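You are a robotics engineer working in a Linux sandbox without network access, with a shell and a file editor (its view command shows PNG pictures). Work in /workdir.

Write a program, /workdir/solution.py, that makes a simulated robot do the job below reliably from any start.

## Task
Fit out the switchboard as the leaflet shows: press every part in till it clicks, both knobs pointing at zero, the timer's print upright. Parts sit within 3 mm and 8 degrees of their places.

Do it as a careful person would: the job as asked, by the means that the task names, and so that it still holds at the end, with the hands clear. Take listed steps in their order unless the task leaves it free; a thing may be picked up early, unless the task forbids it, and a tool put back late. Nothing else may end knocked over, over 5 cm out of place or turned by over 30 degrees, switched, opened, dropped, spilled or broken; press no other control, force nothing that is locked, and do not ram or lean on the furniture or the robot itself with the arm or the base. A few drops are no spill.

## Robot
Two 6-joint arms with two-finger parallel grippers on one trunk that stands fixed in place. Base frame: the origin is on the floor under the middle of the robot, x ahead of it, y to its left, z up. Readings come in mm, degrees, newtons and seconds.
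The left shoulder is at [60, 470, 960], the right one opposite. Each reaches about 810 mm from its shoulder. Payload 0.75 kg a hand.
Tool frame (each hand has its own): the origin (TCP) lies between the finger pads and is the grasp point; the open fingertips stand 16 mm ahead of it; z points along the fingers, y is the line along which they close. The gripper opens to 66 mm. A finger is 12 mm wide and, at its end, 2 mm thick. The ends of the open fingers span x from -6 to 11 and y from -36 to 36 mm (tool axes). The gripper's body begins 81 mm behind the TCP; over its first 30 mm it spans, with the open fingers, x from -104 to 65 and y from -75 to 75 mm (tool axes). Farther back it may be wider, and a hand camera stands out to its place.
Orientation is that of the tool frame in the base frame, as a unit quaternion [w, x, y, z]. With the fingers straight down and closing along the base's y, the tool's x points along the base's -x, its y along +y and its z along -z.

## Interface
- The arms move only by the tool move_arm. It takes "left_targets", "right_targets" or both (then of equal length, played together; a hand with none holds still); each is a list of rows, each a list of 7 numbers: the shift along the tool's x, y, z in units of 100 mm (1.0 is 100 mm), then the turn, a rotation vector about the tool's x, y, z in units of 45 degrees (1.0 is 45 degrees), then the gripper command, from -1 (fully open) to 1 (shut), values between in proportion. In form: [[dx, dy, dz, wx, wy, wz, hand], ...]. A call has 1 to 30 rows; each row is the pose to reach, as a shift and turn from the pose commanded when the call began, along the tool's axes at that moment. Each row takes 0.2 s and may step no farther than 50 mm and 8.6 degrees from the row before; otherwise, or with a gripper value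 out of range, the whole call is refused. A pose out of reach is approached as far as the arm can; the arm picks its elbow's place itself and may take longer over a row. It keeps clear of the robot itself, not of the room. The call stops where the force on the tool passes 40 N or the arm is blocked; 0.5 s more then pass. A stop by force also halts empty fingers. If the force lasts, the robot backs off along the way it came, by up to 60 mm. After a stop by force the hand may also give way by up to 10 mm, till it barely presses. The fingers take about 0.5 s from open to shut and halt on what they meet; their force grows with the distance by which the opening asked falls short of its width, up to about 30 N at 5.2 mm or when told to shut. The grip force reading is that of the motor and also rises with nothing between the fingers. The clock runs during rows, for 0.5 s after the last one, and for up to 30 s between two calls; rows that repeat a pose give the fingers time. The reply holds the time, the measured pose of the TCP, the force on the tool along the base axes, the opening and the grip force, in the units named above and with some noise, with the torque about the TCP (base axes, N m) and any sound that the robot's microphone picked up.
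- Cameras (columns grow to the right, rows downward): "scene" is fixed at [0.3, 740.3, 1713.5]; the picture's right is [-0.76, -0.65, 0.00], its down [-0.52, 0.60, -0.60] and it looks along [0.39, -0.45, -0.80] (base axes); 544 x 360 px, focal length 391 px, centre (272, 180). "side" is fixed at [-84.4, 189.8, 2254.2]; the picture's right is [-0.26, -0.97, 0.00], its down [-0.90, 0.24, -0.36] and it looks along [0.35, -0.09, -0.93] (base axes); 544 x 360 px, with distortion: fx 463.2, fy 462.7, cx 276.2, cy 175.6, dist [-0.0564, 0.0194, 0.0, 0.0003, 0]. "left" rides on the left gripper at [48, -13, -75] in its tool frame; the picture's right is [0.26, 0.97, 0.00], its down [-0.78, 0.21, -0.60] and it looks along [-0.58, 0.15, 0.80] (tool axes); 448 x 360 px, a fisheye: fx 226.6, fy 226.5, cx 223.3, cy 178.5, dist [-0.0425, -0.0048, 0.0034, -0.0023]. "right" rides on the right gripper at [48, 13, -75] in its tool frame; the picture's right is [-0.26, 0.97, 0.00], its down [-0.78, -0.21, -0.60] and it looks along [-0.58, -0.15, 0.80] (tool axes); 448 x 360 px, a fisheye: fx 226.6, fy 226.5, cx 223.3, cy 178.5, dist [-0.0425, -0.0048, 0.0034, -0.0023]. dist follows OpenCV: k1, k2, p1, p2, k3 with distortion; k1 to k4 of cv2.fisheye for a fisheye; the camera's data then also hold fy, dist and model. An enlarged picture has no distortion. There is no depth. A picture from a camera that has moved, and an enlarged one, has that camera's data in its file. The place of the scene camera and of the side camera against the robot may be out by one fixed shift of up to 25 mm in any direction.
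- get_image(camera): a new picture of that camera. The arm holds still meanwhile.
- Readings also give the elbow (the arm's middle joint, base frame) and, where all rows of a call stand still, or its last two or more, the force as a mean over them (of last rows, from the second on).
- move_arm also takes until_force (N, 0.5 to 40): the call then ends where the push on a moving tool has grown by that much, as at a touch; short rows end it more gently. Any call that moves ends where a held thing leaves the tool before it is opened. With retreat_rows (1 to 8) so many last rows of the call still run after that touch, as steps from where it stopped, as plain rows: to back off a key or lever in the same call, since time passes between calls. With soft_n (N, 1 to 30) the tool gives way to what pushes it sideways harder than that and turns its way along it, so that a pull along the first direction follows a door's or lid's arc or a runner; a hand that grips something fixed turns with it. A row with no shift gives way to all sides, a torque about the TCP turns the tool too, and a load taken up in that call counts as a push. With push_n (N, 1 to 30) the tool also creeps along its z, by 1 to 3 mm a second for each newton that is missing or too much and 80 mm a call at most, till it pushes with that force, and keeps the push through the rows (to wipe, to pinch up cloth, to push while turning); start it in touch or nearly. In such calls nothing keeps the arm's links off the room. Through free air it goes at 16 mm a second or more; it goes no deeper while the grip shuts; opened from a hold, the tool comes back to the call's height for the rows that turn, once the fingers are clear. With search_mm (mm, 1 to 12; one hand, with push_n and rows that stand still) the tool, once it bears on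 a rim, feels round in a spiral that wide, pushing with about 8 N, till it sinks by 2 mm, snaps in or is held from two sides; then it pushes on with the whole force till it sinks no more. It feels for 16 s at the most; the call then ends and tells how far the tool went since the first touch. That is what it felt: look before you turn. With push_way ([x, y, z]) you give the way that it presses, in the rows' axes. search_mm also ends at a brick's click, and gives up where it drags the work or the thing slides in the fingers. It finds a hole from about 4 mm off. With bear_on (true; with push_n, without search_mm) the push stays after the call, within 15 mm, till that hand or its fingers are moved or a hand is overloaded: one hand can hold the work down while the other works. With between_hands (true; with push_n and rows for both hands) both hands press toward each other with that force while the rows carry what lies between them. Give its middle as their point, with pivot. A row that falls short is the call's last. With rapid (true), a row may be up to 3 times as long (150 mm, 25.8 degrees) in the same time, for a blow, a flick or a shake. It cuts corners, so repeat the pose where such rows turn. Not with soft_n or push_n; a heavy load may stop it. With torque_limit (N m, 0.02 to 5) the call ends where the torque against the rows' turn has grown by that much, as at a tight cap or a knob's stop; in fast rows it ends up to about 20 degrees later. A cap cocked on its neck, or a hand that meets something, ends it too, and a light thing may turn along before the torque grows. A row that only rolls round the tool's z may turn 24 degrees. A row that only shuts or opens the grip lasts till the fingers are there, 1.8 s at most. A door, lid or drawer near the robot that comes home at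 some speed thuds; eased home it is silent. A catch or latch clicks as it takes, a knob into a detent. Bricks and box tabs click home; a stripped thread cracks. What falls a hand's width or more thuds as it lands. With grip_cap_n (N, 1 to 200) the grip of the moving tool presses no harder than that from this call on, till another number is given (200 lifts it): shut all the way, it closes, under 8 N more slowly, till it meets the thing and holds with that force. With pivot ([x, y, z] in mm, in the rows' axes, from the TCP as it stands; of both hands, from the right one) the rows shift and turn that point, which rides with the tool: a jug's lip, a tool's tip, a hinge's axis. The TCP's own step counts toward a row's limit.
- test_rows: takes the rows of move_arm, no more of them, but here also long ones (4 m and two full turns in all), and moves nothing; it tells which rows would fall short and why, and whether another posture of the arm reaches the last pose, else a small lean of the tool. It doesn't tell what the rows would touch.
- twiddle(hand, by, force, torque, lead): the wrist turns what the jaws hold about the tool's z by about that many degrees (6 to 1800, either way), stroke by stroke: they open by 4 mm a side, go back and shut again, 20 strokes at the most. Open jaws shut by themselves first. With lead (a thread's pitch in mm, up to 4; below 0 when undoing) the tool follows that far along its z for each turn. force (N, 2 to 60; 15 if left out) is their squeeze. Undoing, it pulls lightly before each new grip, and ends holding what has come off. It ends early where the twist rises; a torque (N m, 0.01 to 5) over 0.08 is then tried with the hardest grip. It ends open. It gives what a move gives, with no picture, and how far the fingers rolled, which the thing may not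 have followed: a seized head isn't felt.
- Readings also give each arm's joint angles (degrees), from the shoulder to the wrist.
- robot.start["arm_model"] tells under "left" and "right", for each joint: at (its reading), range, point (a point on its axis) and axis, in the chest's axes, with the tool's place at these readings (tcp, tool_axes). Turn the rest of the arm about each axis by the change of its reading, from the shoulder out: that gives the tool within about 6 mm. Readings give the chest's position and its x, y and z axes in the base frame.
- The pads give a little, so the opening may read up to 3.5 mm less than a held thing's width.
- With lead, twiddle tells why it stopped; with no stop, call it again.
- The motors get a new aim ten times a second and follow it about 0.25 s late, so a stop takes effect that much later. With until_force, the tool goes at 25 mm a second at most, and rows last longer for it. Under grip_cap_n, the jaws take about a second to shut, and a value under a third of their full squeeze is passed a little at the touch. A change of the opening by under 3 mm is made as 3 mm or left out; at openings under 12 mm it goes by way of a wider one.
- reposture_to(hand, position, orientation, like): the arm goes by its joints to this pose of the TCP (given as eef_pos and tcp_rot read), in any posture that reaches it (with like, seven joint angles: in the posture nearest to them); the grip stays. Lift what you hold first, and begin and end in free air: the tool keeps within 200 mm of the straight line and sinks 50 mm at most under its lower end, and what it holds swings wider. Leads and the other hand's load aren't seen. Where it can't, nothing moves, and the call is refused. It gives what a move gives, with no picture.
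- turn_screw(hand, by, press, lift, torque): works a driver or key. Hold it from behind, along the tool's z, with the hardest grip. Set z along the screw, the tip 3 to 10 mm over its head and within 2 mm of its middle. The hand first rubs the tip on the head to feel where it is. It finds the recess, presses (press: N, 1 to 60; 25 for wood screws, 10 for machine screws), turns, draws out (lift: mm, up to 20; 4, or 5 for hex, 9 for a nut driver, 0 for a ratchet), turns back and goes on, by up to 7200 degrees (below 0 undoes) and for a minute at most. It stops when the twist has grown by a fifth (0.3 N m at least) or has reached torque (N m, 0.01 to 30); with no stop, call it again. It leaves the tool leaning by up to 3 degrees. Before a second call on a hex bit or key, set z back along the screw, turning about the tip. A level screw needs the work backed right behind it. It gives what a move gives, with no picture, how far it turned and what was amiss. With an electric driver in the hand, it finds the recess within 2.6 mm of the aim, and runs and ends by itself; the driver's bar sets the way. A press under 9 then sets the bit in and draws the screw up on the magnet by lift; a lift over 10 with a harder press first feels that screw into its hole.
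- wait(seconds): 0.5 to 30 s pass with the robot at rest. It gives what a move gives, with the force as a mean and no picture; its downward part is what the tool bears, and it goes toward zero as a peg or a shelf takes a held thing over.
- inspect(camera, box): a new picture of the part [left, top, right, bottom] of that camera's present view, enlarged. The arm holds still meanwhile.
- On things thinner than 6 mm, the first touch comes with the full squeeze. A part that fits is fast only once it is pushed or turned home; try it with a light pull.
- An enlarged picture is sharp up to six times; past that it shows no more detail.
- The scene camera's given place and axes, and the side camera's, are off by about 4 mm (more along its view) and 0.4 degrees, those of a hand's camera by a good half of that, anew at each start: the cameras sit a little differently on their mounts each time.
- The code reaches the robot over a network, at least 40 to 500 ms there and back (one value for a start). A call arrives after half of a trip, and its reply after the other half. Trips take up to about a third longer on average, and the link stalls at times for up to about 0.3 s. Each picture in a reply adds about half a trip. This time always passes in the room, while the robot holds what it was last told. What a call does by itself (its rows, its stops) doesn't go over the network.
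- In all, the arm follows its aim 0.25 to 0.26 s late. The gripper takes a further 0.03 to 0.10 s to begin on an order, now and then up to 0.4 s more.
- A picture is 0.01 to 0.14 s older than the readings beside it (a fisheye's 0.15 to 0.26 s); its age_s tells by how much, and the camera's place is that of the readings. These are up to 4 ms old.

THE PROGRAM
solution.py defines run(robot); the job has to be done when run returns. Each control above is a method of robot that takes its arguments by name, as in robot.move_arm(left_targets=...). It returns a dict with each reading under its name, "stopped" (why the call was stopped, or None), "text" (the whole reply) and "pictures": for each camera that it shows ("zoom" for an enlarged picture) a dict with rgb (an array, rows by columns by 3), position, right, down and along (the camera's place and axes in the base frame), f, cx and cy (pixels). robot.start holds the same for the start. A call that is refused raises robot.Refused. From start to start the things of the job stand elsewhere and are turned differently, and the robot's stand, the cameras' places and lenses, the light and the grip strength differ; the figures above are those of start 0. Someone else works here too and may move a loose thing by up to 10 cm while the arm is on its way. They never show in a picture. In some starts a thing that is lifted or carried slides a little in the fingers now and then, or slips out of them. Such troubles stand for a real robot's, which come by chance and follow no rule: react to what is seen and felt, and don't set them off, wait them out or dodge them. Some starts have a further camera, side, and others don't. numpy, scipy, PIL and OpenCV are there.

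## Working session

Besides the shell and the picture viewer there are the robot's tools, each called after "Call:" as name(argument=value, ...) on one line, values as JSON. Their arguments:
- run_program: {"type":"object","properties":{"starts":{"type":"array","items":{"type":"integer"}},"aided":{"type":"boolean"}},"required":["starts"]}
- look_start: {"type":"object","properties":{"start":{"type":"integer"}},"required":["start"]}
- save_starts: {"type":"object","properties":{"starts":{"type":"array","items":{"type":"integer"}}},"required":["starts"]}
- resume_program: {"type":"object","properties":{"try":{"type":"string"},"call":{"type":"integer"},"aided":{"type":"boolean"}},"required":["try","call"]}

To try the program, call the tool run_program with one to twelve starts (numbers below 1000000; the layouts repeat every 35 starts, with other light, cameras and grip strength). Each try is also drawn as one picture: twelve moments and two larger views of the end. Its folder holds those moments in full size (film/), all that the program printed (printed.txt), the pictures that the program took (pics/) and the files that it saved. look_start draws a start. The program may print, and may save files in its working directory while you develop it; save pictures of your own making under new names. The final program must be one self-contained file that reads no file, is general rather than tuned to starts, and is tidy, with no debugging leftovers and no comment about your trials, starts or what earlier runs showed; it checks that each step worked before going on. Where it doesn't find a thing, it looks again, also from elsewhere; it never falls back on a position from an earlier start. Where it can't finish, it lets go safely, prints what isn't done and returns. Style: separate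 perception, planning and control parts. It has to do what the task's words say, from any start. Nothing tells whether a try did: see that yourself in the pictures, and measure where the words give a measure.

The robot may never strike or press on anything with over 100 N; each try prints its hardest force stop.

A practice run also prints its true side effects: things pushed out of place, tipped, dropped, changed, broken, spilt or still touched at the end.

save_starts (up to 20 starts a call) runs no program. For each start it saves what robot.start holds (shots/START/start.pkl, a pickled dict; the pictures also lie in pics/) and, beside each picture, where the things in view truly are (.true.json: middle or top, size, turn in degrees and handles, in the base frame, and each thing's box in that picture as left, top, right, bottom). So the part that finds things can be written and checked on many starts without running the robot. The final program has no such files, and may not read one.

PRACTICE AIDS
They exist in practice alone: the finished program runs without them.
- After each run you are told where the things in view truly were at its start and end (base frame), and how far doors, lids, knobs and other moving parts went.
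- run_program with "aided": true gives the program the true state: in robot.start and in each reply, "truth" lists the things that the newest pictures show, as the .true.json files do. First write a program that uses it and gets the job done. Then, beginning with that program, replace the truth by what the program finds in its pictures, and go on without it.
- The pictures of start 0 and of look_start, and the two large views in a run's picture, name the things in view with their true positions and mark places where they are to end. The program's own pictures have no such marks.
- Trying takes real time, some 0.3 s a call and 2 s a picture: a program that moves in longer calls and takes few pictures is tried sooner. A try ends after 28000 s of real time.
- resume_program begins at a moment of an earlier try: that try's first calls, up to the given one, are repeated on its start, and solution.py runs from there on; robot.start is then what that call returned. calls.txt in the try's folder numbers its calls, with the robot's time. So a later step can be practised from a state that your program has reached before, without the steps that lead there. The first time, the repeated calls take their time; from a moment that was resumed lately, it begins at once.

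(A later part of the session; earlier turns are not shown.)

```bash
cd /workdir; cat src/i_skills.py src/j_job.py; cat rec.py; cat mk.sh
```

```text
# ======================================================================================
# Control: the skills that the job is made of.
# ======================================================================================

class Fitter:
    """Both arms at the bench: one works while the other rests."""

    # Where a hand looks over the table from: x, y outward, z, and its lean forward
    LOOKOUTS = ((400, 60, 1050, 25), (350, 60, 1030, -5), (370, 300, 1050, 0), (480, 300, 1050, 18))
    PUSHES = (5, 10, 15, 19, 23, 27, 30, 33)

    def __init__(self, robot):
        self.arms = {side: Arm(robot, side) for side in SIDES}
        self.calibration = Calibration({side: arm.linkage for side, arm in self.arms.items()},
                                       {side: arm.given_mount for side, arm in self.arms.items()},
                                       shift(480, 0, TABLE_HEIGHT + BOARD_SIZE[2]))
        for arm in self.arms.values():
            arm.calibration = self.calibration
        self.bench = Bench(self.calibration)
        self.planner = Planner(self.arms, self.bench)
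        self.busy = None

    def terrain(self, without=None):
        return Terrain(self.bench.solids(without))

    def rest(self):
        if self.busy:
            self.busy.set_opening(FULL_OPENING)
            self.travel(self.busy, self.busy.rest)
            self.busy = None

    def travel(self, arm, q):
        """Bring an arm to some joint angles, clear of everything on the table."""
        if arm is not self.busy:
            self.rest()
            self.busy = arm
        load = apply(arm.hold, arm.load.kind.shape.corners) if arm.load else ()
        opening = max(arm.opening, (1 - arm.grip) / 2 * FULL_OPENING)
        way = self.planner.route(arm.side, arm.q, q, self.terrain(arm.load), opening, load)
        if way is None:
            raise Trouble("no free way")
        arm.play([point - arm.lag(point, 0) for point in way + [q]])
        if abs(arm.q - q).max() > 3: print("      travel miss", arm.q - q)  #DBG

    def hover(self, arm, tool):
        self.travel(arm, arm.joints_for(shift(0, 0, HOVER) @ tool))

    # ---- Looking

    def calibrate(self, arm):
        """Find the board with an arm's camera, and the arm's errors from how it sees the board in many postures."""
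        for x, y in ((370, 110), (350, 250), (400, -30)):
            self.rest()
            self.busy = arm
            q = arm.joints_for(shift(x, arm.outward * y, 1040) @ turn("y", -5) @ DOWN)
            arm.play([q, q])
            sight = arm.look()
            T, support, spread = search_board(*sight, lean=4)
            print(arm.side, "board %.2f" % support, T[:3, 3])  #DBG
            if support > 0.33:
                break
        else:
            raise Trouble("the board isn't in sight")
        self.calibration.add(arm.side, arm.q, inverse(sight[1]) @ T, spread)
        supports = []
        for q in self.planner.calibration_poses(arm, self.terrain(), 7):
            self.travel(arm, q)
            sight = arm.look()
            T, support, spread = fit_shape([sight], BOARD, self.bench.board, (8, 8, 8, 2, 2, 2), (14, 9, 5, 3, 2))
            supports.append(support)
            if support > 0.45:
                self.calibration.add(arm.side, arm.q, inverse(sight[1]) @ T, spread)
        print("   ", np.array(supports), self.calibration.offsets(arm.side))  #DBG

    def overlook(self, arm, aside=0.0):
        """Sights of the table from an arm's lookouts."""
        sights = []
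        for x, y, z, lean in self.LOOKOUTS:
            tool = shift(x, arm.outward * (y + aside) + self.bench.board[1, 3] / 2, z) @ turn("y", -lean) @ DOWN
            q, cost = self.planner.free_poses(arm, tool[None], self.terrain(), 3)
            if np.isfinite(cost[0]):
                arm.set_opening(FULL_OPENING)
                self.travel(arm, q[0])
                sights.append(arm.look())
        return sights

    def study(self, kind, point):
        """The pose of a part of that kind near a point, from close looks, or None if there is none."""
        found, facing, eyes = None, None, []
        for _ in range(3):
            viewpoint = self.planner.viewpoint(point, self.terrain(), eyes, facing)
            if viewpoint is None:
                break
            arm, q = viewpoint
            arm.set_opening(FULL_OPENING)
            self.travel(arm, q)
            sight = arm.look(point, kind.radius + 35)
            eyes.append(sight[1][:3, 3])
            T, quality = Closeup(sight, self.bench, kind, point).locate()
            dbg_save("study %s %.2f" % (kind.name, quality), sight, (kind.shape, T))  #DBG
            print("  study", kind.name, arm.side, point, "%.2f" % quality, dbg_error(kind, T), read_mark(sight, kind, T))  #DBG
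            if quality > 0.55:
                found, facing, point = grounded(kind, T), T[:3, 2], apply(grounded(kind, T), kind.middle)
                if kind.mark is None or read_mark(sight, kind, T) is not None:
                    break
            elif quality < 0.35 and found is None:
                break
        return found

    def see_load(self, arm):
        """Measure how the part lies in the fingers; gives the sight."""
        kind, guess = arm.load.kind, arm.tool @ arm.hold
        sight = arm.look(apply(guess, kind.middle - (0, 0, 6)), kind.radius + 18)
        T, support = fit_held(sight, kind, guess, arm.hold[1, :3])
        dbg_save("held %.2f" % support, sight, (kind.shape, T))  #DBG
        print("    held %.1f %.2f" % (arm.opening, support), pose_step(inverse(guess) @ T))  #DBG
        if support < 0.4:
            raise Trouble("the part isn't held as it should be")
        arm.hold = inverse(arm.tool) @ T
        return sight

    def see_board(self, sights, guess, kind, at):
        """The board's pose as it shows in some sights, in which a part hides some of it."""
        T, support, _ = fit_shape([covered_by(sight, kind.shape, at) for sight in sights], BOARD, guess,
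                                  (3, 3, 3, 1, 1, 1), (8, 5, 3, 2))
        print("    board %.2f" % support, pose_step(inverse(guess) @ T))  #DBG
        return T if support > 0.35 else guess

    def seat_error(self, arm, part, seat):
        """How far a part is from its seat, as a hand over it sees it, and the board's pose in that sight."""
        kind, board = part.kind, self.bench.board
        sights = [arm.look(), arm.look(apply(board @ seat, kind.middle), kind.radius + 20)]
        board = self.see_board(sights, board, kind, board @ seat)
        fits = [fit_shape(sights[1:], kind.shape, board @ seat @ shift(0, 0, z), (1.5, 1.5, 3, 1.5, 1.5, 4), (14, 8, 5, 3))
                for z in (0, 4, 8)]
        T, support = fit_marked(sights[1], kind, max(fits, key=lambda fit: fit[1])[0], np.ones(6))
        dbg_save("seat %.2f" % support, sights[1], (kind.shape, T), (BOARD, board))  #DBG
        error = pose_step(inverse(board @ seat) @ T)
        print("    seat %.2f" % support, error)  #DBG
        if support < 0.4 or np.linalg.norm(error[:2]) > 4:
            raise Trouble("the part isn't on its seat")
        return error, board

    # ---- Handling

    def pick(self, move):
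        """Take a part.  Where it isn't quite as it was thought to be, only that is noted, and False given."""
        arm, part, kind, grasp = self.arms[move.side], move.part, move.part.kind, move.grasp
        arm.set_opening(grasp.wide)
        self.hover(arm, move.take)
        closeup = Closeup(arm.look(part.middle, kind.radius + 25), self.bench, kind, part.middle)
        attitude = pose(axes=part.at[:3, :3])
        T, quality = max((closeup.fit(guess) for guess in [part.at] + closeup.guesses([attitude])), key=lambda f: f[1])
        dbg_save("pick %.2f" % quality, closeup.sight, (kind.shape, T))  #DBG
        print("    see %.2f" % quality, (T - part.at)[:3, 3], "%.1f" % gap(T, part.at)[1], dbg_error(kind, T))  #DBG
        if quality < 0.45:
            raise Trouble("the part isn't where it was")
        distance, angle = gap(part.at, grounded(kind, T))
        part.at = grounded(kind, T)
        if distance > 12 or angle > 7:
            return False
        take = twisted(T, move.twist) @ grasp.tool
        arm.lower(take, (32, 24, 20, 20))
        arm.servo(shift(0, 0, 20) @ take, 1.5)
        arm.lower_on(take, (14, 8, 4, 2, 1, 1))
        arm.servo(take, 1.5, 3)
        print("    at pick", (arm.tool - take)[:3, 3])  #DBG
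        arm.move_fingers(0)
        if abs(arm.opening + 1 - grasp.width) > 3:
            print("    width", arm.opening, grasp.width)  #DBG
            arm.move_fingers(grasp.wide)
            raise Trouble("the fingers didn't shut on the part")
        hold = inverse(arm.tool) @ twisted(T, move.twist)
        hold[1, 3] = inverse(grasp.tool)[1, 3]
        arm.load, arm.hold = part, hold
        arm.lift(HOVER)
        self.see_load(arm)
        return True

    def let_go(self, arm):
        part, at = arm.load, arm.tool @ arm.hold
        arm.ease()
        arm.move_fingers(arm.opening + 1 + 2 * RELEASE_ROOM)
        part.at, arm.load = at, None
        arm.lift(HOVER)

    def carry(self, arm, place, grasp):
        """Bring the part in the hand over a place, if there is room for the hand there as it now holds the part."""
        for _ in range(2):
            distance, angle = gap(inverse(arm.hold), grasp.tool)
            if distance > 3.5 or angle > 5:
                print("    off plan %.1f %.1f" % (distance, angle))  #DBG
                if np.isinf(self.planner.put_costs(arm, [shift(0, 0, 1.5) @ place], self.terrain(arm.load))[0]):
                    raise Trouble("the part lies wrongly in the fingers")
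            if gap(arm.tool @ arm.hold, shift(0, 0, HOVER) @ place)[0] < 20 and _:
                break
            self.hover(arm, place @ inverse(arm.hold))
            self.see_load(arm)

    def put_down(self, arm, place):
        """Set the part in the hand down on the table, from over that place."""
        part = arm.load
        tool = place @ inverse(arm.hold)
        arm.lower(tool, (30, 18, 10, 10))
        arm.servo(shift(0, 0, 8) @ tool, 2)
        for depth in (4, 8, 12):
            arm.lower_on(tool, np.linspace((arm.tool - tool)[2, 3] - 2, -depth, 5).tolist() + [-depth])
            print("    put", (arm.tool - tool)[:3, 3], arm.force)  #DBG
            if (arm.tool - tool)[2, 3] > 3 - depth:
                break
        self.let_go(arm)
        part.at = grounded(part.kind, part.at)

    def feel_in(self, arm, mouth):
        """Lower the part in the hand to the mouth of its seat, and rub it round there till it sinks in."""
        tool, tip = mouth @ inverse(arm.hold), apply(arm.hold, (0, 0, arm.load.kind.bottom))

        def miss():
            return apply(arm.tool, tip) - apply(tool, tip)

        arm.servo(shift(0, 0, 3) @ tool, 1.0)
        print("    over", miss())  #DBG
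        arm.lower_on(tool, (0, -2, -4.5, -4.5))
        middle = np.zeros(2)
        for k in range(6):
            depth = miss()[2]
            print("    rub", miss(), arm.force)  #DBG
            if depth < -2.2:
                return True
            circle = [middle + (1.8 + 0.3 * k) * np.array([np.cos(a), np.sin(a)]) for a in np.arange(8) * np.pi / 3 + k]
            arm.play([arm.bearing(shift(*spot, depth) @ tool, tip, 3.5) for spot in circle + [middle]])
            middle -= 0.5 * miss()[:2]
        return miss()[2] < -2.2

    def push(self, arm, tool, point, forces):
        """Press down, on the vertical through a pose, harder and harder till something clicks."""
        arm.clicked = False
        for force in forces:
            depth = (apply(arm.tool, point) - apply(tool, point))[2]
            try:
                arm.play([arm.bearing(shift(0, 0, depth - 1.5) @ tool, point, force)] * 3)
            except Trouble as trouble:
                print("    push", trouble)  #DBG
                break
            print("    push %d" % force, apply(arm.tool, point) - apply(tool, point), arm.force)  #DBG
            if arm.clicked:
                break
        return arm.clicked

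    def insert(self, arm, seat):
        """Plug the part in the hand into a seat and let go of it.  Tells whether it clicked."""
        kind, board = arm.load.kind, self.bench.board
        for _ in range(4):
            arm.lower(board @ seat @ inverse(arm.hold), kind.plug + np.array([20, 12, 7, 7]))
            sights = [self.see_load(arm), arm.look()]
            board = self.see_board(sights, board, kind, arm.tool @ arm.hold)
            if self.feel_in(arm, shift(0, 0, kind.plug) @ board @ seat):
                tool = board @ seat @ inverse(arm.hold)
                clicked = self.push(arm, tool, arm.hold[:3, 3], self.PUSHES)
                if clicked or (arm.tool - tool)[2, 3] < kind.plug / 2:
                    self.let_go(arm)
                    return clicked
            arm.lift(25)
        raise Trouble("the part doesn't go in")

    def press_home(self, part, seat):
        """Press on top of a part that is plugged in but hasn't clicked.  Tells whether it did now."""
        kind = part.kind
        press = self.planner.presses(apply(self.bench.board @ seat, (0, 0, kind.top)), self.terrain(part))
        if press is None:
            raise Trouble("no way to press on the part")
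        arm, tool = press
        print("  press", arm.side, tool[:3, 2])  #DBG
        arm.set_opening(FULL_OPENING)
        self.hover(arm, tool)
        error, board = self.seat_error(arm, part, seat)
        tool = board @ inverse(self.bench.board) @ shift(0, 0, error[2]) @ tool
        arm.move_fingers(0)
        arm.lower(tool, (30, 16, 8, 8))
        arm.servo(shift(0, 0, 5) @ tool, 1.2)
        arm.lower_on(tool, (2, 0, -2, -2))
        clicked = self.push(arm, tool, (2.5, 0, 16), self.PUSHES + (38, 44, 50))
        arm.lift(HOVER)
        return clicked


# ======================================================================================
# The job.
# ======================================================================================

class Job:
    def __init__(self, robot):
        self.fitter = Fitter(robot)
        self.bench, self.planner = self.fitter.bench, self.fitter.planner
        self.done = []

    def missing(self):
        """The kinds of which not all parts have been found."""
        return [kind for kind in KINDS if sum(part.kind is kind for part in self.bench.parts)
                < sum(wanted is kind for wanted, _ in SEATS)]

    def get_bearings(self):
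        for arm in self.fitter.arms.values():
            arm.reset(arm.rest)
        for arm in self.fitter.arms.values():
            self.fitter.calibrate(arm)
        self.search()

    def search(self):
        """Look over the table for the leaflet and the parts that are missing; if need be, again from elsewhere."""
        fitter, bench = self.fitter, self.bench
        for aside in (0, 70, -60):
            arms = sorted(fitter.arms.values(), key=lambda arm: arm is not fitter.busy)
            sights = [sight for arm in arms for sight in fitter.overlook(arm, aside)]
            if bench.leaflet is None:
                leaflet, support = find_leaflet(sights, bench)
                print("leaflet %.2f" % support, leaflet[:3, 3], "board", bench.board[:3, 3])  #DBG
                bench.leaflet = leaflet if support > 0.4 else None
            spots = [spot for sight in sights for spot in spot_parts(whole_table(sight, bench), self.missing())]
            tried = []
            for strength, kind, point in sorted(spots, key=lambda spot: -spot[0]):
                taken = [part.middle for part in bench.parts] + [at for other, at in tried if other is kind]
                if kind in self.missing() and all(np.linalg.norm((point - at)[:2]) > 25 for at in taken):
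                    tried.append((kind, point))
                    T = fitter.study(kind, point)
                    if T is not None and all(np.linalg.norm(apply(T, kind.middle) - part.middle) > 18
                                             for part in bench.parts):
                        bench.parts.append(Part(kind, T))
            if not self.missing():
                return

    def next_move(self, kind, seat):
        loose = [part for part in self.bench.parts if part.kind is kind and part.seat is None]
        moves = [self.planner.plan(part, seat, self.fitter.terrain(part)) for part in loose]
        return min(filter(None, moves), key=lambda move: move.cost, default=None)

    def fill(self, kind, seat):
        """Bring a part to a seat and press it home."""
        fitter = self.fitter
        for _ in range(8):
            if kind in self.missing():
                self.search()
            move = self.next_move(kind, seat)
            if move is None:
                return False
            arm, part = fitter.arms[move.side], move.part
            print("==", kind.name, move.side, "stops", move.stops, "twist", move.twist, "cost %.1f" % move.cost, "width", move.grasp.width, "z", move.grasp.tool[:3, 2], "t=%d" % _CLOCK[0])  #DBG
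            try:
                if not fitter.pick(move):
                    continue
                fitter.carry(arm, move.put, move.grasp)
                if move.stops:
                    fitter.put_down(arm, move.put)
                    continue
                place = inverse(self.bench.board) @ move.put
                clicked = fitter.insert(arm, place)
                fitter.seat_error(arm, part, place)
                part.seat = seat
                if not clicked:
                    clicked = fitter.press_home(part, place)
                    fitter.seat_error(fitter.busy, part, place)
                return clicked
            except Trouble as trouble:
                print("  TROUBLE", trouble)  #DBG
                self.recover(part)
        return False

    def recover(self, part):
        fitter, arm = self.fitter, self.fitter.busy
        arm.lift(25)
        if arm.load:
            part.at = arm.tool @ arm.hold
            if arm.opening > 8:
                place = self.planner.way_out(arm, fitter.terrain(part))
                fitter.hover(arm, place @ inverse(arm.hold))
                fitter.put_down(arm, place)
            arm.load = None
        if part.seat is None:
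            self.bench.parts.remove(part)
            T = fitter.study(part.kind, apply(grounded(part.kind, part.at), part.kind.middle))
            if T is not None:
                self.bench.parts.append(Part(part.kind, T))


def run(robot):
    job = Job(robot)
    job.get_bearings()
    for kind, seat in SEATS:
        if not job.fill(kind, seat):
            print("Not done:", kind.name)
    job.fitter.rest()


import pickle as _pk, time as _time, builtins as _bi, traceback as _tb
np.set_printoptions(precision=1, suppress=True, linewidth=200)
_CLOCK=[0]; _TRUTH=[[]]; _D=[]; _N=[0]; _CALLS=[0]
class _Rec:
    def __init__(s,r): s._r=r; s.start=r.start; s.Refused=r.Refused; s.log=[]; _TRUTH[0]=r.start.get('truth',[])
    def __getattr__(s,n):
        def f(**k):
            _CALLS[0]+=1
            try: r=getattr(s._r,n)(**k)
            except s.Refused as e:
                s.log.append((n,'refused',k,str(e),0)); print('REFUSED',n,e); raise
            _CLOCK[0]=r.get('time_s',_CLOCK[0])
            if r.get('pictures'): _TRUTH[0]=r.get('truth',[])
            s.log.append((n,'',k,{a:b for a,b in r.items() if a!='pictures'},0)); return r
        return f
def dbg_error(kind,T):
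    ts=[t for t in _TRUTH[0] if kind.name in t['name'].replace('lamp ','')]
    if not ts: return ''
    m=apply(T,kind.middle); t=min(ts,key=lambda t:np.linalg.norm(m-t['centre']))
    return 'err %s tilt %d/%d'%(m-t['centre'],np.degrees(np.arccos(np.clip(T[2,2],-1,1))),t['tilt'])
def dbg_save(name,sight,*things):
    view,cam,cov=sight
    im=np.ascontiguousarray((255*(view.rgb/255)**.7).astype(np.uint8))
    for sh,T in things:
        m=EdgeMatch(view,sh,inverse(cam)@T,3,cov)
        if m.count:
            near=(m.strength*np.exp(-.5*m.offset**2)).max(1)
            for uv,n in zip(m.uv,near): cv2.circle(im,tuple(np.round(uv*16).astype(int)),14,(0,255,0) if n>.4 else (255,0,0),-1,cv2.LINE_AA,4)
    _N[0]+=1; cv2.putText(im,'%d %s'%(_N[0],name),(4,16),0,.55,(255,255,0),1,cv2.LINE_AA)
    cv2.imwrite('d%03d.jpg'%_N[0],im[...,::-1])
    a=_JOB[0].fitter.busy; b=_JOB[0].bench
    _D.append(dict(n=_N[0],name=name,pic=view._pic,cam=cam,mount=a.calibration.mount(a.side),opening=a.opening,T=[T for _,T in things],B=b.board,L=b.leaflet,truth=_TRUTH[0],call=_CALLS[0],tool=a.tool,hold=a.hold))
    _bi.print('[%d c%d]'%(_N[0],_CALLS[0]),end='',file=_OUT)
_vi=View.__init__
def _vinit(s,p): _vi(s,p); s._pic=p
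View.__init__=_vinit
_JOB=[None]; _ji=Job.__init__
def _jinit(s,r): _JOB[0]=s; _ji(s,r)
Job.__init__=_jinit
_run=run
_OUT=open('out.txt','w')
def print(*a,**k): _bi.print(*a,file=_OUT,flush=True)
def run(robot):
    R=_Rec(robot); t0=_time.time()
    try: _run(R)
    except Exception: print(_tb.format_exc()); _bi.print('CRASH',_tb.format_exc()[-300:])
    finally:
        print('calls',_CALLS[0],'robot time',_CLOCK[0],'real %.0f'%(_time.time()-t0),'cpu %.0f'%_time.process_time())
        _pk.dump((R.start,R.log),open('log.pkl','wb')); _pk.dump(_D,open('D.pkl','wb'))
#!/bin/bash
cd /workdir; awk 1 src/[a-z]_*.py "$@" rec.py > solution.py; python3 -m py_compile solution.py
```

```bash
cd /workdir; ls; ls -d tries/* 2>/dev/null | tail -30; cat lg.py; cat sheet.py; cat t22.py; cat exp6.py 2>/dev/null | head -80
```

```text
__pycache__
bad0.pkl
bad1.pkl
boards.pkl
dd.py
dev.py
exp1.py
exp2.py
exp3.py
exp4.py
exp5.py
exp6.py
exp_lib.py
g1.pkl
kin.py
leaflets.pkl
lg.py
mk.sh
o0.txt
o1.txt
out.txt
par.sh
pics
probe_lib.py
rec.py
runs
sheet.py
shots
solution.py
src
src_bak1
src_bak2
start0
t1.py
t10.py
t11.py
t12.py
t13.py
t14.py
t2.py
t20.py
t21.py
t22.py
t23.py
t24.py
t25.py
t26.py
t3.py
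t30.py
t31.py
t32.py
t4.out
t4.py
t40.py
t41.py
t42.py
t43.py
t44.py
t45.py
t46.py
t5.py
t6.py
t7.py
t8.py
t9.py
timers.pkl
tools.py
v
import sys
from tools import *
np.set_printoptions(precision=1,suppress=True,linewidth=200)
d=glob.glob('runs/'+sys.argv[1]+'*')[-1]; st,log=runlog(d); side=sys.argv[2]
for i in range(int(sys.argv[3]),int(sys.argv[4])+1):
    n,t,k,r,_=log[i-1]
    if not isinstance(r,dict): print(i,n,t,r); continue
    if side+'_eef_pos' not in r: print(i,n); continue
    extra=[l for l in r['text'].split('\n') if not l.startswith(('left_','right_','time','chest','left joints','right joints'))]
    print(i,n[:4],len(k.get(side+'_targets',[])),r[side+'_eef_pos'],'q',np.delete(r[side+'_joint angles'],2),'F',r[side+'_contact_force'],'op',r[side+'_opening'],*[e[:230] for e in extra])
import sys
from tools import *
d=glob.glob('runs/'+sys.argv[1]+'*')[-1] if not os.path.isdir(sys.argv[1]) else sys.argv[1]
ns=[int(x) for x in sys.argv[2:]]
fs=[f'{d}/d{n:03d}.jpg' for n in ns]
ims=[rd(f) for f in fs if os.path.exists(f)]
montage(ims,min(4,len(ims)),'v/a.png',1 if len(ims)<=8 else .7)
from dev import *
import time
from t12 import layout,true_pose,kind_of
import t12
for n in ('KINDS','TIMER'): setattr(t12,n,globals()[n])
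class FA:
    def __init__(s,side,st): s.linkage=Linkage(st['arm_model'][side],np.array([0,0,st['chest position'][2]]))
    def joints_for(s,t): return s.linkage.solve(t)
    def tool_at(s,q): return s.linkage.forward(q)
class FC:
    def __init__(s,B): s.B=B
    def board(s): return s.B
def world(s):
    B,L,parts=layout(s); B=shift(5,-5,0)@B
    for d in glob.glob(f'runs/01[78]_start{s}'):
        l=[t for x in pickle.load(open(d+'/D.pkl','rb')) for t in x['truth'] if 'leaf' in t['name']]
        if l: L=shift(*l[0]['centre'][:2],740)@turn('z',l[0]['yaw']+90)@shift(-96,0,0)@turn('y',27)
    b=Bench(FC(B)); b.leaflet=L; b.parts=[Part(k,T) for k,T in parts]
    st=load(s); return b,Planner({d:FA(d,st) for d in SIDES},b)
if __name__=='__main__':
  print({k.name:len(grasps_of(k)) for k in KINDS})
  for s in range(int(sys.argv[1]),35,2):
    b,P=world(s); out=[]; t0=time.time()
    for kind,seat in SEATS:
        ps=[p for p in b.parts if p.kind is kind and p.seat is None]
        ms=[m for m in (P.plan(p,seat,Terrain(b.solids(p))) for p in ps) if m]
        if ms:
            m=min(ms,key=lambda m:m.cost); p=m.part; out.append('%4.1f%s%d%s'%(m.cost,m.side[0],m.stops,'t' if m.twist else 'z' if abs(m.grasp.tool[2,1])>.5 else ' '))
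        else: p=ps[0]; out.append('NOPICK ' if not np.isfinite(P.take_costs(p,Terrain(b.solids(p)))[0]).any() else 'NOWAY  ')
        p.at=b.board@seat; p.seat=seat
    print('%2d'%s,*out,'%.0fs'%(time.time()-t0),flush=True)
import re
def run(robot):
    arms={s:Arm(robot,s) for s in SIDES}
    for a in arms.values(): a.reset(a.rest)
    a=arms['right']; back=inverse(a.linkage.forward(a.aim))
    def test(tools):
        rows=[[*(pose_step(back@T)/np.repeat([100,45],3)).tolist(),-1] for T in tools]
        return robot.test_rows(right_targets=rows)
    def low(x,y,R,z0=1000,z1=500):
        zs=np.linspace(z0,z1,26); r=test([shift(x,y,z)@R for z in zs]); t=r['text']
        m=re.search(r'row (\d+): ([^;]*); short by ([\d.]+)',t)
        return ('%.0f %s'%(zs[int(m[1])-1]+float(m[3]),m[2][-12:]) if m else 'none'),r
    s,r=low(150,-200,DOWN); print(r)
    for y in (-900,-800,-700,-300,-150,0):
        print('y',y,[(x,low(x,y,DOWN@turn('z',180) if 0 else DOWN)[0]) for x in (100,150,200,220,240,260,280,300)])
    for name,R in (('housing back',turn('z',170)@DOWN),('side',turn('z',90)@DOWN),('slant',turn('y',-45)@DOWN),('slant hb',turn('y',-45)@DOWN@turn('z',170)),('slant side',turn('y',-45)@DOWN@turn('z',90))):
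        print(name,[(x,low(x,-200,R)[0]) for x in (200,240,260,280,300,320,340,360,380,400,420,440)])
```

```bash
cd /workdir; ls runs | tail -30; cat runs/020_start40/out.txt | head -150; cat tools.py dev.py par.sh
```

```text
013_start27
014_start27
015_start27
015_start4
016_start24
016_start27
017_start0
017_start14
018_start10
018_start12
018_start13
018_start15
018_start16
018_start2
018_start23
018_start26
018_start28
018_start31
018_start32
018_start7
019_start0
020_start37
020_start38
020_start39
020_start40
020_start41
020_start44
020_start45
020_start49
021_start37
left board 0.60 [509.8   2.  777.5]
    [0.7 0.6 0.7 0.6 0.6 0.7 0.7] [ 0.  -0.   0.   0.  -0.7 -1.5]
right board 0.59 [515.8 -19.8 775.2]
    [0.7 0.6 0.7 0.7 0.7 0.7 0.7] [ 0.3  0.2 -0.5 -0.8 -0.1 -6.5]
leaflet 0.78 [648.7 -32.5 745.4] board [507.5  -5.6 780. ]
[1 c54]  study green lens left [594.2 334.2 751.5] 0.82 err [ 3.3 -0.4 -2.8] tilt 0/0 None
[2 c56]  study yellow lens left [713.7 366.6 751.5] 0.90 err [ 2.9 -0.  -2.1] tilt 0/0 None
[3 c58]  study red lens left [659.  351.6 751.5] 0.87 err [ 3.3  0.4 -2.3] tilt 0/0 None
[4 c61]  study knob right [ 642.7 -411.9  753.4] 0.72 err [ 3.3 -0.8 -0.7] tilt 0/0 357
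[5 c63]  study timer right [ 373.3 -370.2  762.5] 0.75 err [ 2.7 -0.6  0.9] tilt 90/90 None
[6 c65]  study timer right [ 369.7 -369.6  762.6] 0.87 err [ 2.4 -1.3 -0.8] tilt 88/90 0
[7 c67]  study relay right [ 479.  -352.3  754.5] 0.83 err [ 3.7 -0.9  0.6] tilt 91/91 None
[8 c69]  study relay right [ 679.  -312.8  754.5] 0.80 err [ 3.  -1.2  0.5] tilt 90/91 None
[9 c72]  study small fuse left [538.5 257.2 754. ] 0.76 err [ 2.3 -0.2 -1.6] tilt 89/90 None
[10 c75]  study knob right [ 533.  -265.8  753.4] 0.75 err [ 1.8 -0.3 -0.5] tilt 1/0 3
[11 c78]  study porcelain fuse left [349.5  22.2 754. ] 0.76 err [ 3.4 -0.5 -0.1] tilt 89/90 None
[12 c80]  study porcelain fuse left [396.7 215.2 754. ] 0.73 err [ 2.3  0.1 -0.3] tilt 89/90 None
== porcelain fuse left stops 1 twist 0 cost 5.5 width 58 z [-0.  1. -0.] t=190
[13 c82]    see 0.79 [ 0.1  0.2 -0.3] 0.6 err [ 2.3  0.3 -0.2] tilt 90/90
    at pick [0.5 0.  1.2]
[14 c87]    held 57.2 0.81 [-0.2 -0.5  0.4  0.6  0.2  0. ]
[15 c89]    held 57.2 0.79 [-0.1  0.2 -0.  -0.2 -0.1  0.3]
    put [-0.6  0.5 -0.2] [ 2.1  0.4 12.6]
== porcelain fuse left stops 0 twist 0 cost 2.4 width 58 z [-0.   0.7 -0.7] t=220
[16 c97]    see 0.66 [ 0.6 -0.9 -0.5] 0.3 err [ 2.5  0.1 -0.4] tilt 89/90
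    at pick [ 0.4 -0.2  0.4]
[17 c105]    held 57.2 0.88 [ 0.1 -0.7 -0.2 -0.4  0.2 -0. ]
[18 c107]    held 57.2 0.77 [-0.1  0.1  0.1  0.4 -0.1  0.1]
[19 c109]    held 57.2 0.74 [-0.5 -0.2  0.3 -0.2  1.5  0.4]
    board 0.64 [-0.5  0.6  0.1 -0.2 -0.3  0.1]
    over [-0.2  0.4  2.3]
    rub [ 0.7  0.1 -1. ] [-7.   3.7  2.7]
    rub [ 0.7  0.3 -5. ] [ 4.9 -2.   4. ]
    push 5 [0.7 0.2 6.2] [1.3 0.  7.6]
    push 10 [0.9 0.2 3.8] [-1.1  0.5 12. ]
      heard snap
    push 15 [0.7 0.2 0.9] [ 3.1  0.3 16.4]
    board 0.67 [-0.4  0.7 -0.1 -0.  -0.2  0. ]
[20 c122]    seat 0.73 [-0.4 -0.3 -0.7 -0.7 -0.7 -0.7]
== porcelain fuse left stops 1 twist 0 cost 8.3 width 28 z [ 0.  1. -0.] t=267
[21 c125]    see 0.71 [-0.8  0.1  0.1] 0.9 err [ 2.6 -0.4  0.1] tilt 90/90
    at pick [ 0.6 -0.7 -0.4]
[22 c132]    held 27.0 0.79 [-0.1 -0.9  0.6 -0.3  0.  -0.5]
[23 c134]    held 27.0 0.78 [ 0.1  0.4 -0.5 -0.4  0.1 -0.2]
    put [-1.1 -0.8 -0.4] [-3.8  0.2 12.8]
== porcelain fuse left stops 0 twist 0 cost 3.1 width 58 z [-0.   0.7 -0.8] t=307
[24 c142]    see 0.53 [1.6 3.3 0.4] 1.6 err [ 3.   0.9 -0.7] tilt 91/101
    at pick [ 1.4  0.5 -0. ]
[25 c149]    held 57.2 0.83 [ 0.6 -1.8 -1.3 -9.7 -0.8 -0.1]
    off plan 1.4 9.7
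[26 c151]    held 57.2 0.71 [ 0.2  0.1 -0.5 -0.2 -0.3 -0. ]
    off plan 1.6 9.9
[27 c153]    held 57.2 0.73 [ 0.2  0.4 -0.1 -0.1 -0.3 -0.3]
    board 0.66 [-0.5  0.3  0.1  0.1 -0.1  0.1]
    over [0.8 0.9 4. ]
    rub [1.9 0.3 0.1] [-10.    4.3   4.8]
    rub [ 2.1  0.4 -0. ] [ 6.7 -2.4  7.5]
    rub [1.9 0.5 0. ] [ 2.8 -0.3  7. ]
    rub [1.9 0.6 0.1] [ 0.9 -0.5  7.6]
    rub [ 0.7  1.5 -0.9] [-5.5  3.2  8.1]
    rub [-0.5  0.5 -6.4] [ 2.1 -1.4  3.7]
    push 5 [-0.   0.4  4.4] [-11.9   5.6   9.6]
    push 10 [-0.4  0.5  0.5] [-0.4  0.6 10.7]
      heard snap
    push 15 [-0.2  0.5  0.1] [-10.1   6.4  20.9]
    board 0.66 [-0.4  0.6  0.1  0.1 -0.1  0.1]
[28 c172]    seat 0.67 [ 0.3 -0.5  1.   0.5  0.5  0.5]
== small fuse left stops 1 twist 0 cost 8.6 width 44 z [-0.   0.8 -0.7] t=365
[29 c174]    see 0.80 [-0.4 -0.6 -1.5] 0.4 err [ 1.9 -0.8 -1.5] tilt 90/90
    at pick [ 0.  -0.5  0.1]
[30 c182]    held 42.8 0.85 [-1.1 -1.1 -0.6 -0.6  0.3 -0.3]
[31 c185]    held 42.8 0.78 [ 0.2 -0.   0.3 -0.8 -0.1 -0.5]
    put [-0.3 -0.9 -0. ] [-10.8   1.6  11.3]
== small fuse left stops 0 twist 0 cost 3.1 width 14 z [ 0.7  0.  -0.7] t=404
[32 c194]    see 0.73 [-0.1  0.8 -0.9] 1.0 err [ 1.1  0.4 -0.9] tilt 0/0
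    at pick [ 1.1 -0.3 -0.1]
[33 c203]    held 13.0 0.72 [ 0.1  1.   0.7  0.2 -0.4  0.5]
[34 c205]    held 13.0 0.74 [ 0.2  0.1 -0.6 -0.   0.1 -0.1]
[35 c207]    held 13.0 0.77 [-0.1 -0.2 -0.4  0.1 -0.2  0.2]
    board 0.50 [ 0.1  0.7 -0.2 -0.2 -0.3 -0. ]
    over [-0.6 -0.7  3.2]
    rub [ 0.2 -1.6  0.3] [-4.3  6.   4. ]
    rub [ 0.5 -1.6  0.1] [-1.7  2.8  7.8]
    rub [ 0.1 -1.3  0.3] [-0.7 -0.1  7.6]
    rub [-0.8 -0.8  0.3] [-2.8  3.4  6.6]
    rub [-1.1 -0.6  0.3] [-4.2  6.9  7.1]
    rub [-0.7 -0.8  0.1] [ 3.8 -8.8  8.5]
[36 c221]    held 13.0 0.77 [-0.6 -0.4  0.   0.   0.8  0.1]
    board 0.50 [-0.  -0.  -0.   0.  -0.1 -0. ]
    over [-0.4 -0.5  2.7]
    rub [ 0.4 -2.  -0.1] [ 2.5 -4.4  8.4]
    rub [-0.2 -1.7 -0.1] [ 5.3 -9.3  8.6]
    rub [-0.3 -1.5  0. ] [-0.9 -0.3  7.4]
    rub [-0.4 -1.4  0.1] [-9.8 11.2  5.9]
    rub [-0.6 -1.1  0. ] [-4.6  6.9  6.4]
    rub [-0.7 -0.7  0. ] [  4.6 -10.1   8.7]
[37 c233]    held 13.0 0.77 [-0.6 -0.3 -0.1  0.1  0.7 -0.1]
    board 0.51 [ 0.   0.  -0.1 -0.   0.1 -0. ]
    over [0.5 0.4 2.9]
    rub [ 1.   0.7 -1.6] [-0.3 -1.5  5.2]
    rub [ 1.   0.9 -3.6] [-4.   3.9  5.9]
    push 5 [0.8 0.8 6.9] [ 2.6 -2.5  7.3]
    push 10 [1.  0.9 5.3] [-7.3  8.  12.8]
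    push 15 [1.1 0.9 4.5] [ 0.5 -1.7 18.1]
    push 19 [1.1 0.9 4.1] [-2.1  2.3 21.4]
      heard snap
    push 23 [1.2 1.3 0.2] [-0.8  2.5 21.8]
    board 0.48 [ 0.1  0.6  0.1 -0.  -0.4  0.1]
[38 c247]    seat 0.62 [ 1.8  0.7 -0.7  0.4 -0.4 -0.8]
== relay right stops 1 twist 0 cost 5.2 width 29 z [-0.  1. -0.] t=508
[39 c250]    see 0.89 [-0.5  0.6 -0.1] 0.9 err [ 3.2 -0.2  0.7] tilt 90/91
    at pick [-0.1 -0.2 -1.2]
[40 c258]    held 28.1 0.81 [ 0.4 -0.4  0.2  1.  -0.  -0.2]
[41 c260]    held 28.1 0.88 [-0.   0.2  0.3  0.4 -0.2  0.1]
    put [1.6 0.2 1.4] [-3.1 -3.2 14.5]
== relay right stops 0 twist 0 cost 2.1 width 29 z [-0.   0.8 -0.7] t=551
[42 c268]    see 0.81 [0.7 0.2 0.4] 1.0 err [ 1.7 -1.1  0.8] tilt 90/91
    at pick [-1.  -0.5 -0.9]
[43 c276]    held 28.1 0.92 [ 0.6 -0.5  0.3  0.4 -0.   0. ]
[44 c279]    held 28.1 0.39 [ 0.1  1.3  0.9 10.4 -0.5  0.2]
  TROUBLE the part isn't held as it should be
    put [ 3.  -0.6  2.6] [-6.8 -6.1 15.7]
[45 c289]  study relay right [ 365.6 -231.   762.1] 0.88 err [ 2.5 -1.   0.8] tilt 89/91 None
== relay right stops 0 twist 0 cost 2.2 width 29 z [-0.   0.8 -0.6] t=598
[46 c291]    see 0.78 [ 0.4  0.5 -0.5] 0.5 err [ 2.8 -0.6  0.1] tilt 89/91
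    at pick [-0.1 -0.8 -0.4]
[47 c299]    held 28.1 0.85 [-0.1 -0.8 -1.  -1.3 -0.2 -0.4]
[48 c301]    held 28.1 0.78 [-0.  -0.5  0.   0.3  0.1  0.8]
[49 c303]    held 28.1 0.79 [ 0.2 -0.2 -0.8 -0.1 -0.4 -0.6]
    board 0.63 [-0.2  0.5  0.4  0.1 -0.1 -0. ]
    over [-0.2 -0.9  0.8]
    rub [-0.1 -0.2  0.6] [-9.4 -3.6  4.5]
    rub [ 0.  -0.1 -1.4] [4.9 0.6 6.2]
    rub [ 0.  -0.  -1.5] [ 2.6 -0.1  7.5]
    rub [-0.1  0.  -2.1] [-1.7 -1.4  7.6]
    rub [-0.2  0.1 -2.4] [-3.3 -1.7  8.1]
    push 5 [-0.1  0.2  5.6] [ 2.1 -0.9  9.2]
    push 10 [-0.1  0.1  5.6] [-0.5 -1.4 14.3]
    push 15 [-0.   0.3  5. ] [ 4.7  1.4 17. ]
    push 19 [-0.   0.3  4.5] [-5.8 -3.  21.4]
      heard snap
    push 23 [-0.1 -0.3  0.9] [ 0.6  0.  23. ]
    board 0.51 [-0.3  0.2  0.9 -0.  -0.  -0.1]
[50 c323]    seat 0.62 [ 0.  -0.2  0.4  0.2 -0.4  0.1]
== relay right stops 1 twist 0 cost 6.0 width 29 z [-0.   0.9  0.5] t=658
[51 c326]    see 0.80 [0.5 0.1 0.7] 1.2 err [ 3.5 -1.1  0.9] tilt 91/91
    at pick [-0.7  0.8 -0.6]
[52 c334]    held 28.1 0.81 [ 0.6  0.2 -0.2  0.4  0.   0.3]
[53 c337]    held 28.1 0.78 [ 0.2 -0.   0.4 -1.1  0.1  0. ]
    put [1.2 0.6 0.9] [-7.6 -1.   9.7]
import pickle, json, numpy as np, cv2, glob, os
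from PIL import Image
def load(s): return pickle.load(open(f'/workdir/shots/{s}/start.pkl','rb'))
def truth(s):
    out={}
    for f in glob.glob(f'/workdir/shots/{s}/pics/*.true.json'):
        for t in json.load(open(f))['things']:
            out[(t['name'],tuple(t.get('centre',t.get('top',[]))))]=t
    return list(out.values())
def montage(ims,cols,path,scale=1):
    h=max(i.shape[0] for i in ims); w=max(i.shape[1] for i in ims)
    rows=(len(ims)+cols-1)//cols
    M=np.zeros((rows*h,cols*w,3),np.uint8)
    for k,i in enumerate(ims):
        if i.ndim==2: i=np.dstack([i]*3)
        M[k//cols*h:k//cols*h+i.shape[0],k%cols*w:k%cols*w+i.shape[1]]=i
    if scale!=1: M=cv2.resize(M,None,fx=scale,fy=scale,interpolation=cv2.INTER_CUBIC if scale>1 else cv2.INTER_AREA)
    Image.fromarray(M).save(path)
def lastrun(k=1): return sorted(glob.glob('/workdir/runs/*'),key=lambda x:int(os.path.basename(x).split('_')[0]))[-k]
def rd(f): return np.array(Image.open(f).convert('RGB'))
def runpics(d,pat='*',skip0=True): return [f for f in sorted(glob.glob(f'{d}/pics/{pat}.png')) if not(skip0 and os.path.basename(f).startswith('000'))]
def runlog(d): return pickle.load(open(d+'/log.pkl','rb'))
import sys; sys.path.insert(0,'/workdir')
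from tools import *
np.set_printoptions(precision=2,suppress=True,linewidth=200)
for f in ('a_geom','b_shape','c_view','d_models','e_find','f_kin','g_plan'): exec(open(f'/workdir/src/{f}.py').read())
def draw(view,shape,seen_at,im=None,s=2,covered=None,col=None):
    if im is None: im=cv2.resize((255*(view.rgb/255)**.7).astype(np.uint8),None,fx=s,fy=s,interpolation=cv2.INTER_CUBIC)
    m=EdgeMatch(view,shape,seen_at,3,covered)
    if m.count:
        near=(m.strength*np.exp(-.5*m.offset**2)).max(1)
        for uv,n in zip(m.uv,near):
            cv2.circle(im,tuple(np.round(((uv+.5)*s-.5)*16).astype(int)),16,col or ((0,255,0) if n>.4 else (255,0,0)),-1,cv2.LINE_AA,4)
    return im
from probe_lib import qR
from scipy.spatial import ConvexHull
def finger_cover(cam_in_tool,opening,grow=3):
    hulls=[]
    for s in(-1,1):
        V=[(x,s*(opening/2+y),z) for z,xs,ys in ((16,(-2.5,7.5),(0,1.5)),(-39,(-17.5,22.5),(3,25)),(-56,(-24,33),(4,27)),(-85,(-24,33),(4,27))) for x in xs for y in ys]
        hulls.append(ConvexHull(V).equations)
    eye=cam_in_tool[:3,3]
    def cov(P):
        ray=apply(cam_in_tool,P)-eye; out=(apply(cam_in_tool,P)[:,2]<-70)
        for E in hulls:
            d=ray@E[:,:3].T; t=-(E[:,:3]@eye+E[:,3]-grow)/np.where(abs(d)<1e-9,1e-9,d)
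            near=np.where(d<0,t,-1).max(1); far=np.where(d>0,t,9).min(1)
            out|=(near<far)&(near<1)&(far>0)
        return out
    return cov
def tool(r,h): return pose(r[h+'_eef_pos'],qR(r[h+'_tcp_rot']))
class Frozen(Shape):
    counts=None; k=0
    def _n(s,n):
        if Frozen.counts is None: return n
        if Frozen.k>=len(Frozen.counts): Frozen.counts.append(n)
        Frozen.k+=1; return Frozen.counts[Frozen.k-1]
    def _along(s,half):
        n=s._n(len(Shape._along(s,half))); return ((np.arange(n)+.5)/n*2-1)[:,None]*half
    def _round(s,r):
        n=s._n(len(Shape._round(s,r))); a=(np.arange(n)+.5)/n*2*np.pi; return np.c_[np.cos(a),np.sin(a),0*a]
    def outline(s,eye):
        Frozen.k=s.k0; return Shape.outline(s,eye)
    def __init__(s,*a,**k):
        Frozen.k=0; Shape.__init__(s,*a,**k); s.k0=Frozen.k
def bundle(make,P,free,groups,reach=3,iters=4,slack=(20,20,20,5,5,5),psig=3.):
    """groups: list of dict(T=pose, sights=[(view,cam,covered)])"""
    P=dict(P)
    for it in range(iters):
        Frozen.counts=[]; S=make(P); S.outline(np.array([0,0,500.]))
        Sd=[make({**P,k:P[k]+.02}) for k in free]
        n=len(free); H=np.eye(n)/psig**2; g=np.zeros(n); back=[]; sup=[]
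        for G in groups:
            G['T'],s,_=fit_shape(G['sights'],S,G['T'],G.get('slack',slack),reaches=(reach,2)); G['s']=s
            if s<G.get('min',.4): continue
            sup.append(s)
            A=np.zeros((6+n,6+n)); A[:6,:6]=np.diag(1/np.array(G.get('slack',slack),float)**2); b=np.zeros(6+n)
            for v,cam,cov in G['sights']:
                m=EdgeMatch(v,S,inverse(cam)@G['T'],reach+1,cov)
                if not m.count: continue
                eye=inverse(m.seen_at)[:3,3]
                J=np.c_[m.slope,np.stack([((m._pixels(s_.outline(eye)[0][m.index])-m.uv)*m.normal).sum(1)/.02 for s_ in Sd],1)]
                J=np.where(abs(J)>60,0,J)
                o,w=m.pull(np.zeros(6),reach/2.5)
                A+=(J.T*w)@J; b+=(J.T*w)@o
            K=A[6:,:6]@np.linalg.inv(A[:6,:6]); H+=A[6:,6:]-K@A[:6,6:]; g+=b[6:]-K@b[:6]
        d=np.linalg.solve(H,g)
        for k,x in zip(free,d): P[k]=P[k]+1.3*float(x)
        print(it,len(sup),'/',len(groups),'support %.3f'%np.mean(sup),'max step %.2f'%abs(d).max(),flush=True)
    Frozen.counts=None
    return P,dict(zip(free,np.sqrt(np.diag(np.linalg.inv(H)))))
def fmt(P): return ' '.join(f'{k}={v:.2f}' for k,v in P.items())
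#!/bin/bash
cd /workdir; export OMP_NUM_THREADS=1; f=$1; shift; (python3 $f 0 "$@" > o0.txt 2>&1 & python3 $f 1 "$@" > o1.txt 2>&1; wait); cat o0.txt o1.txt
```

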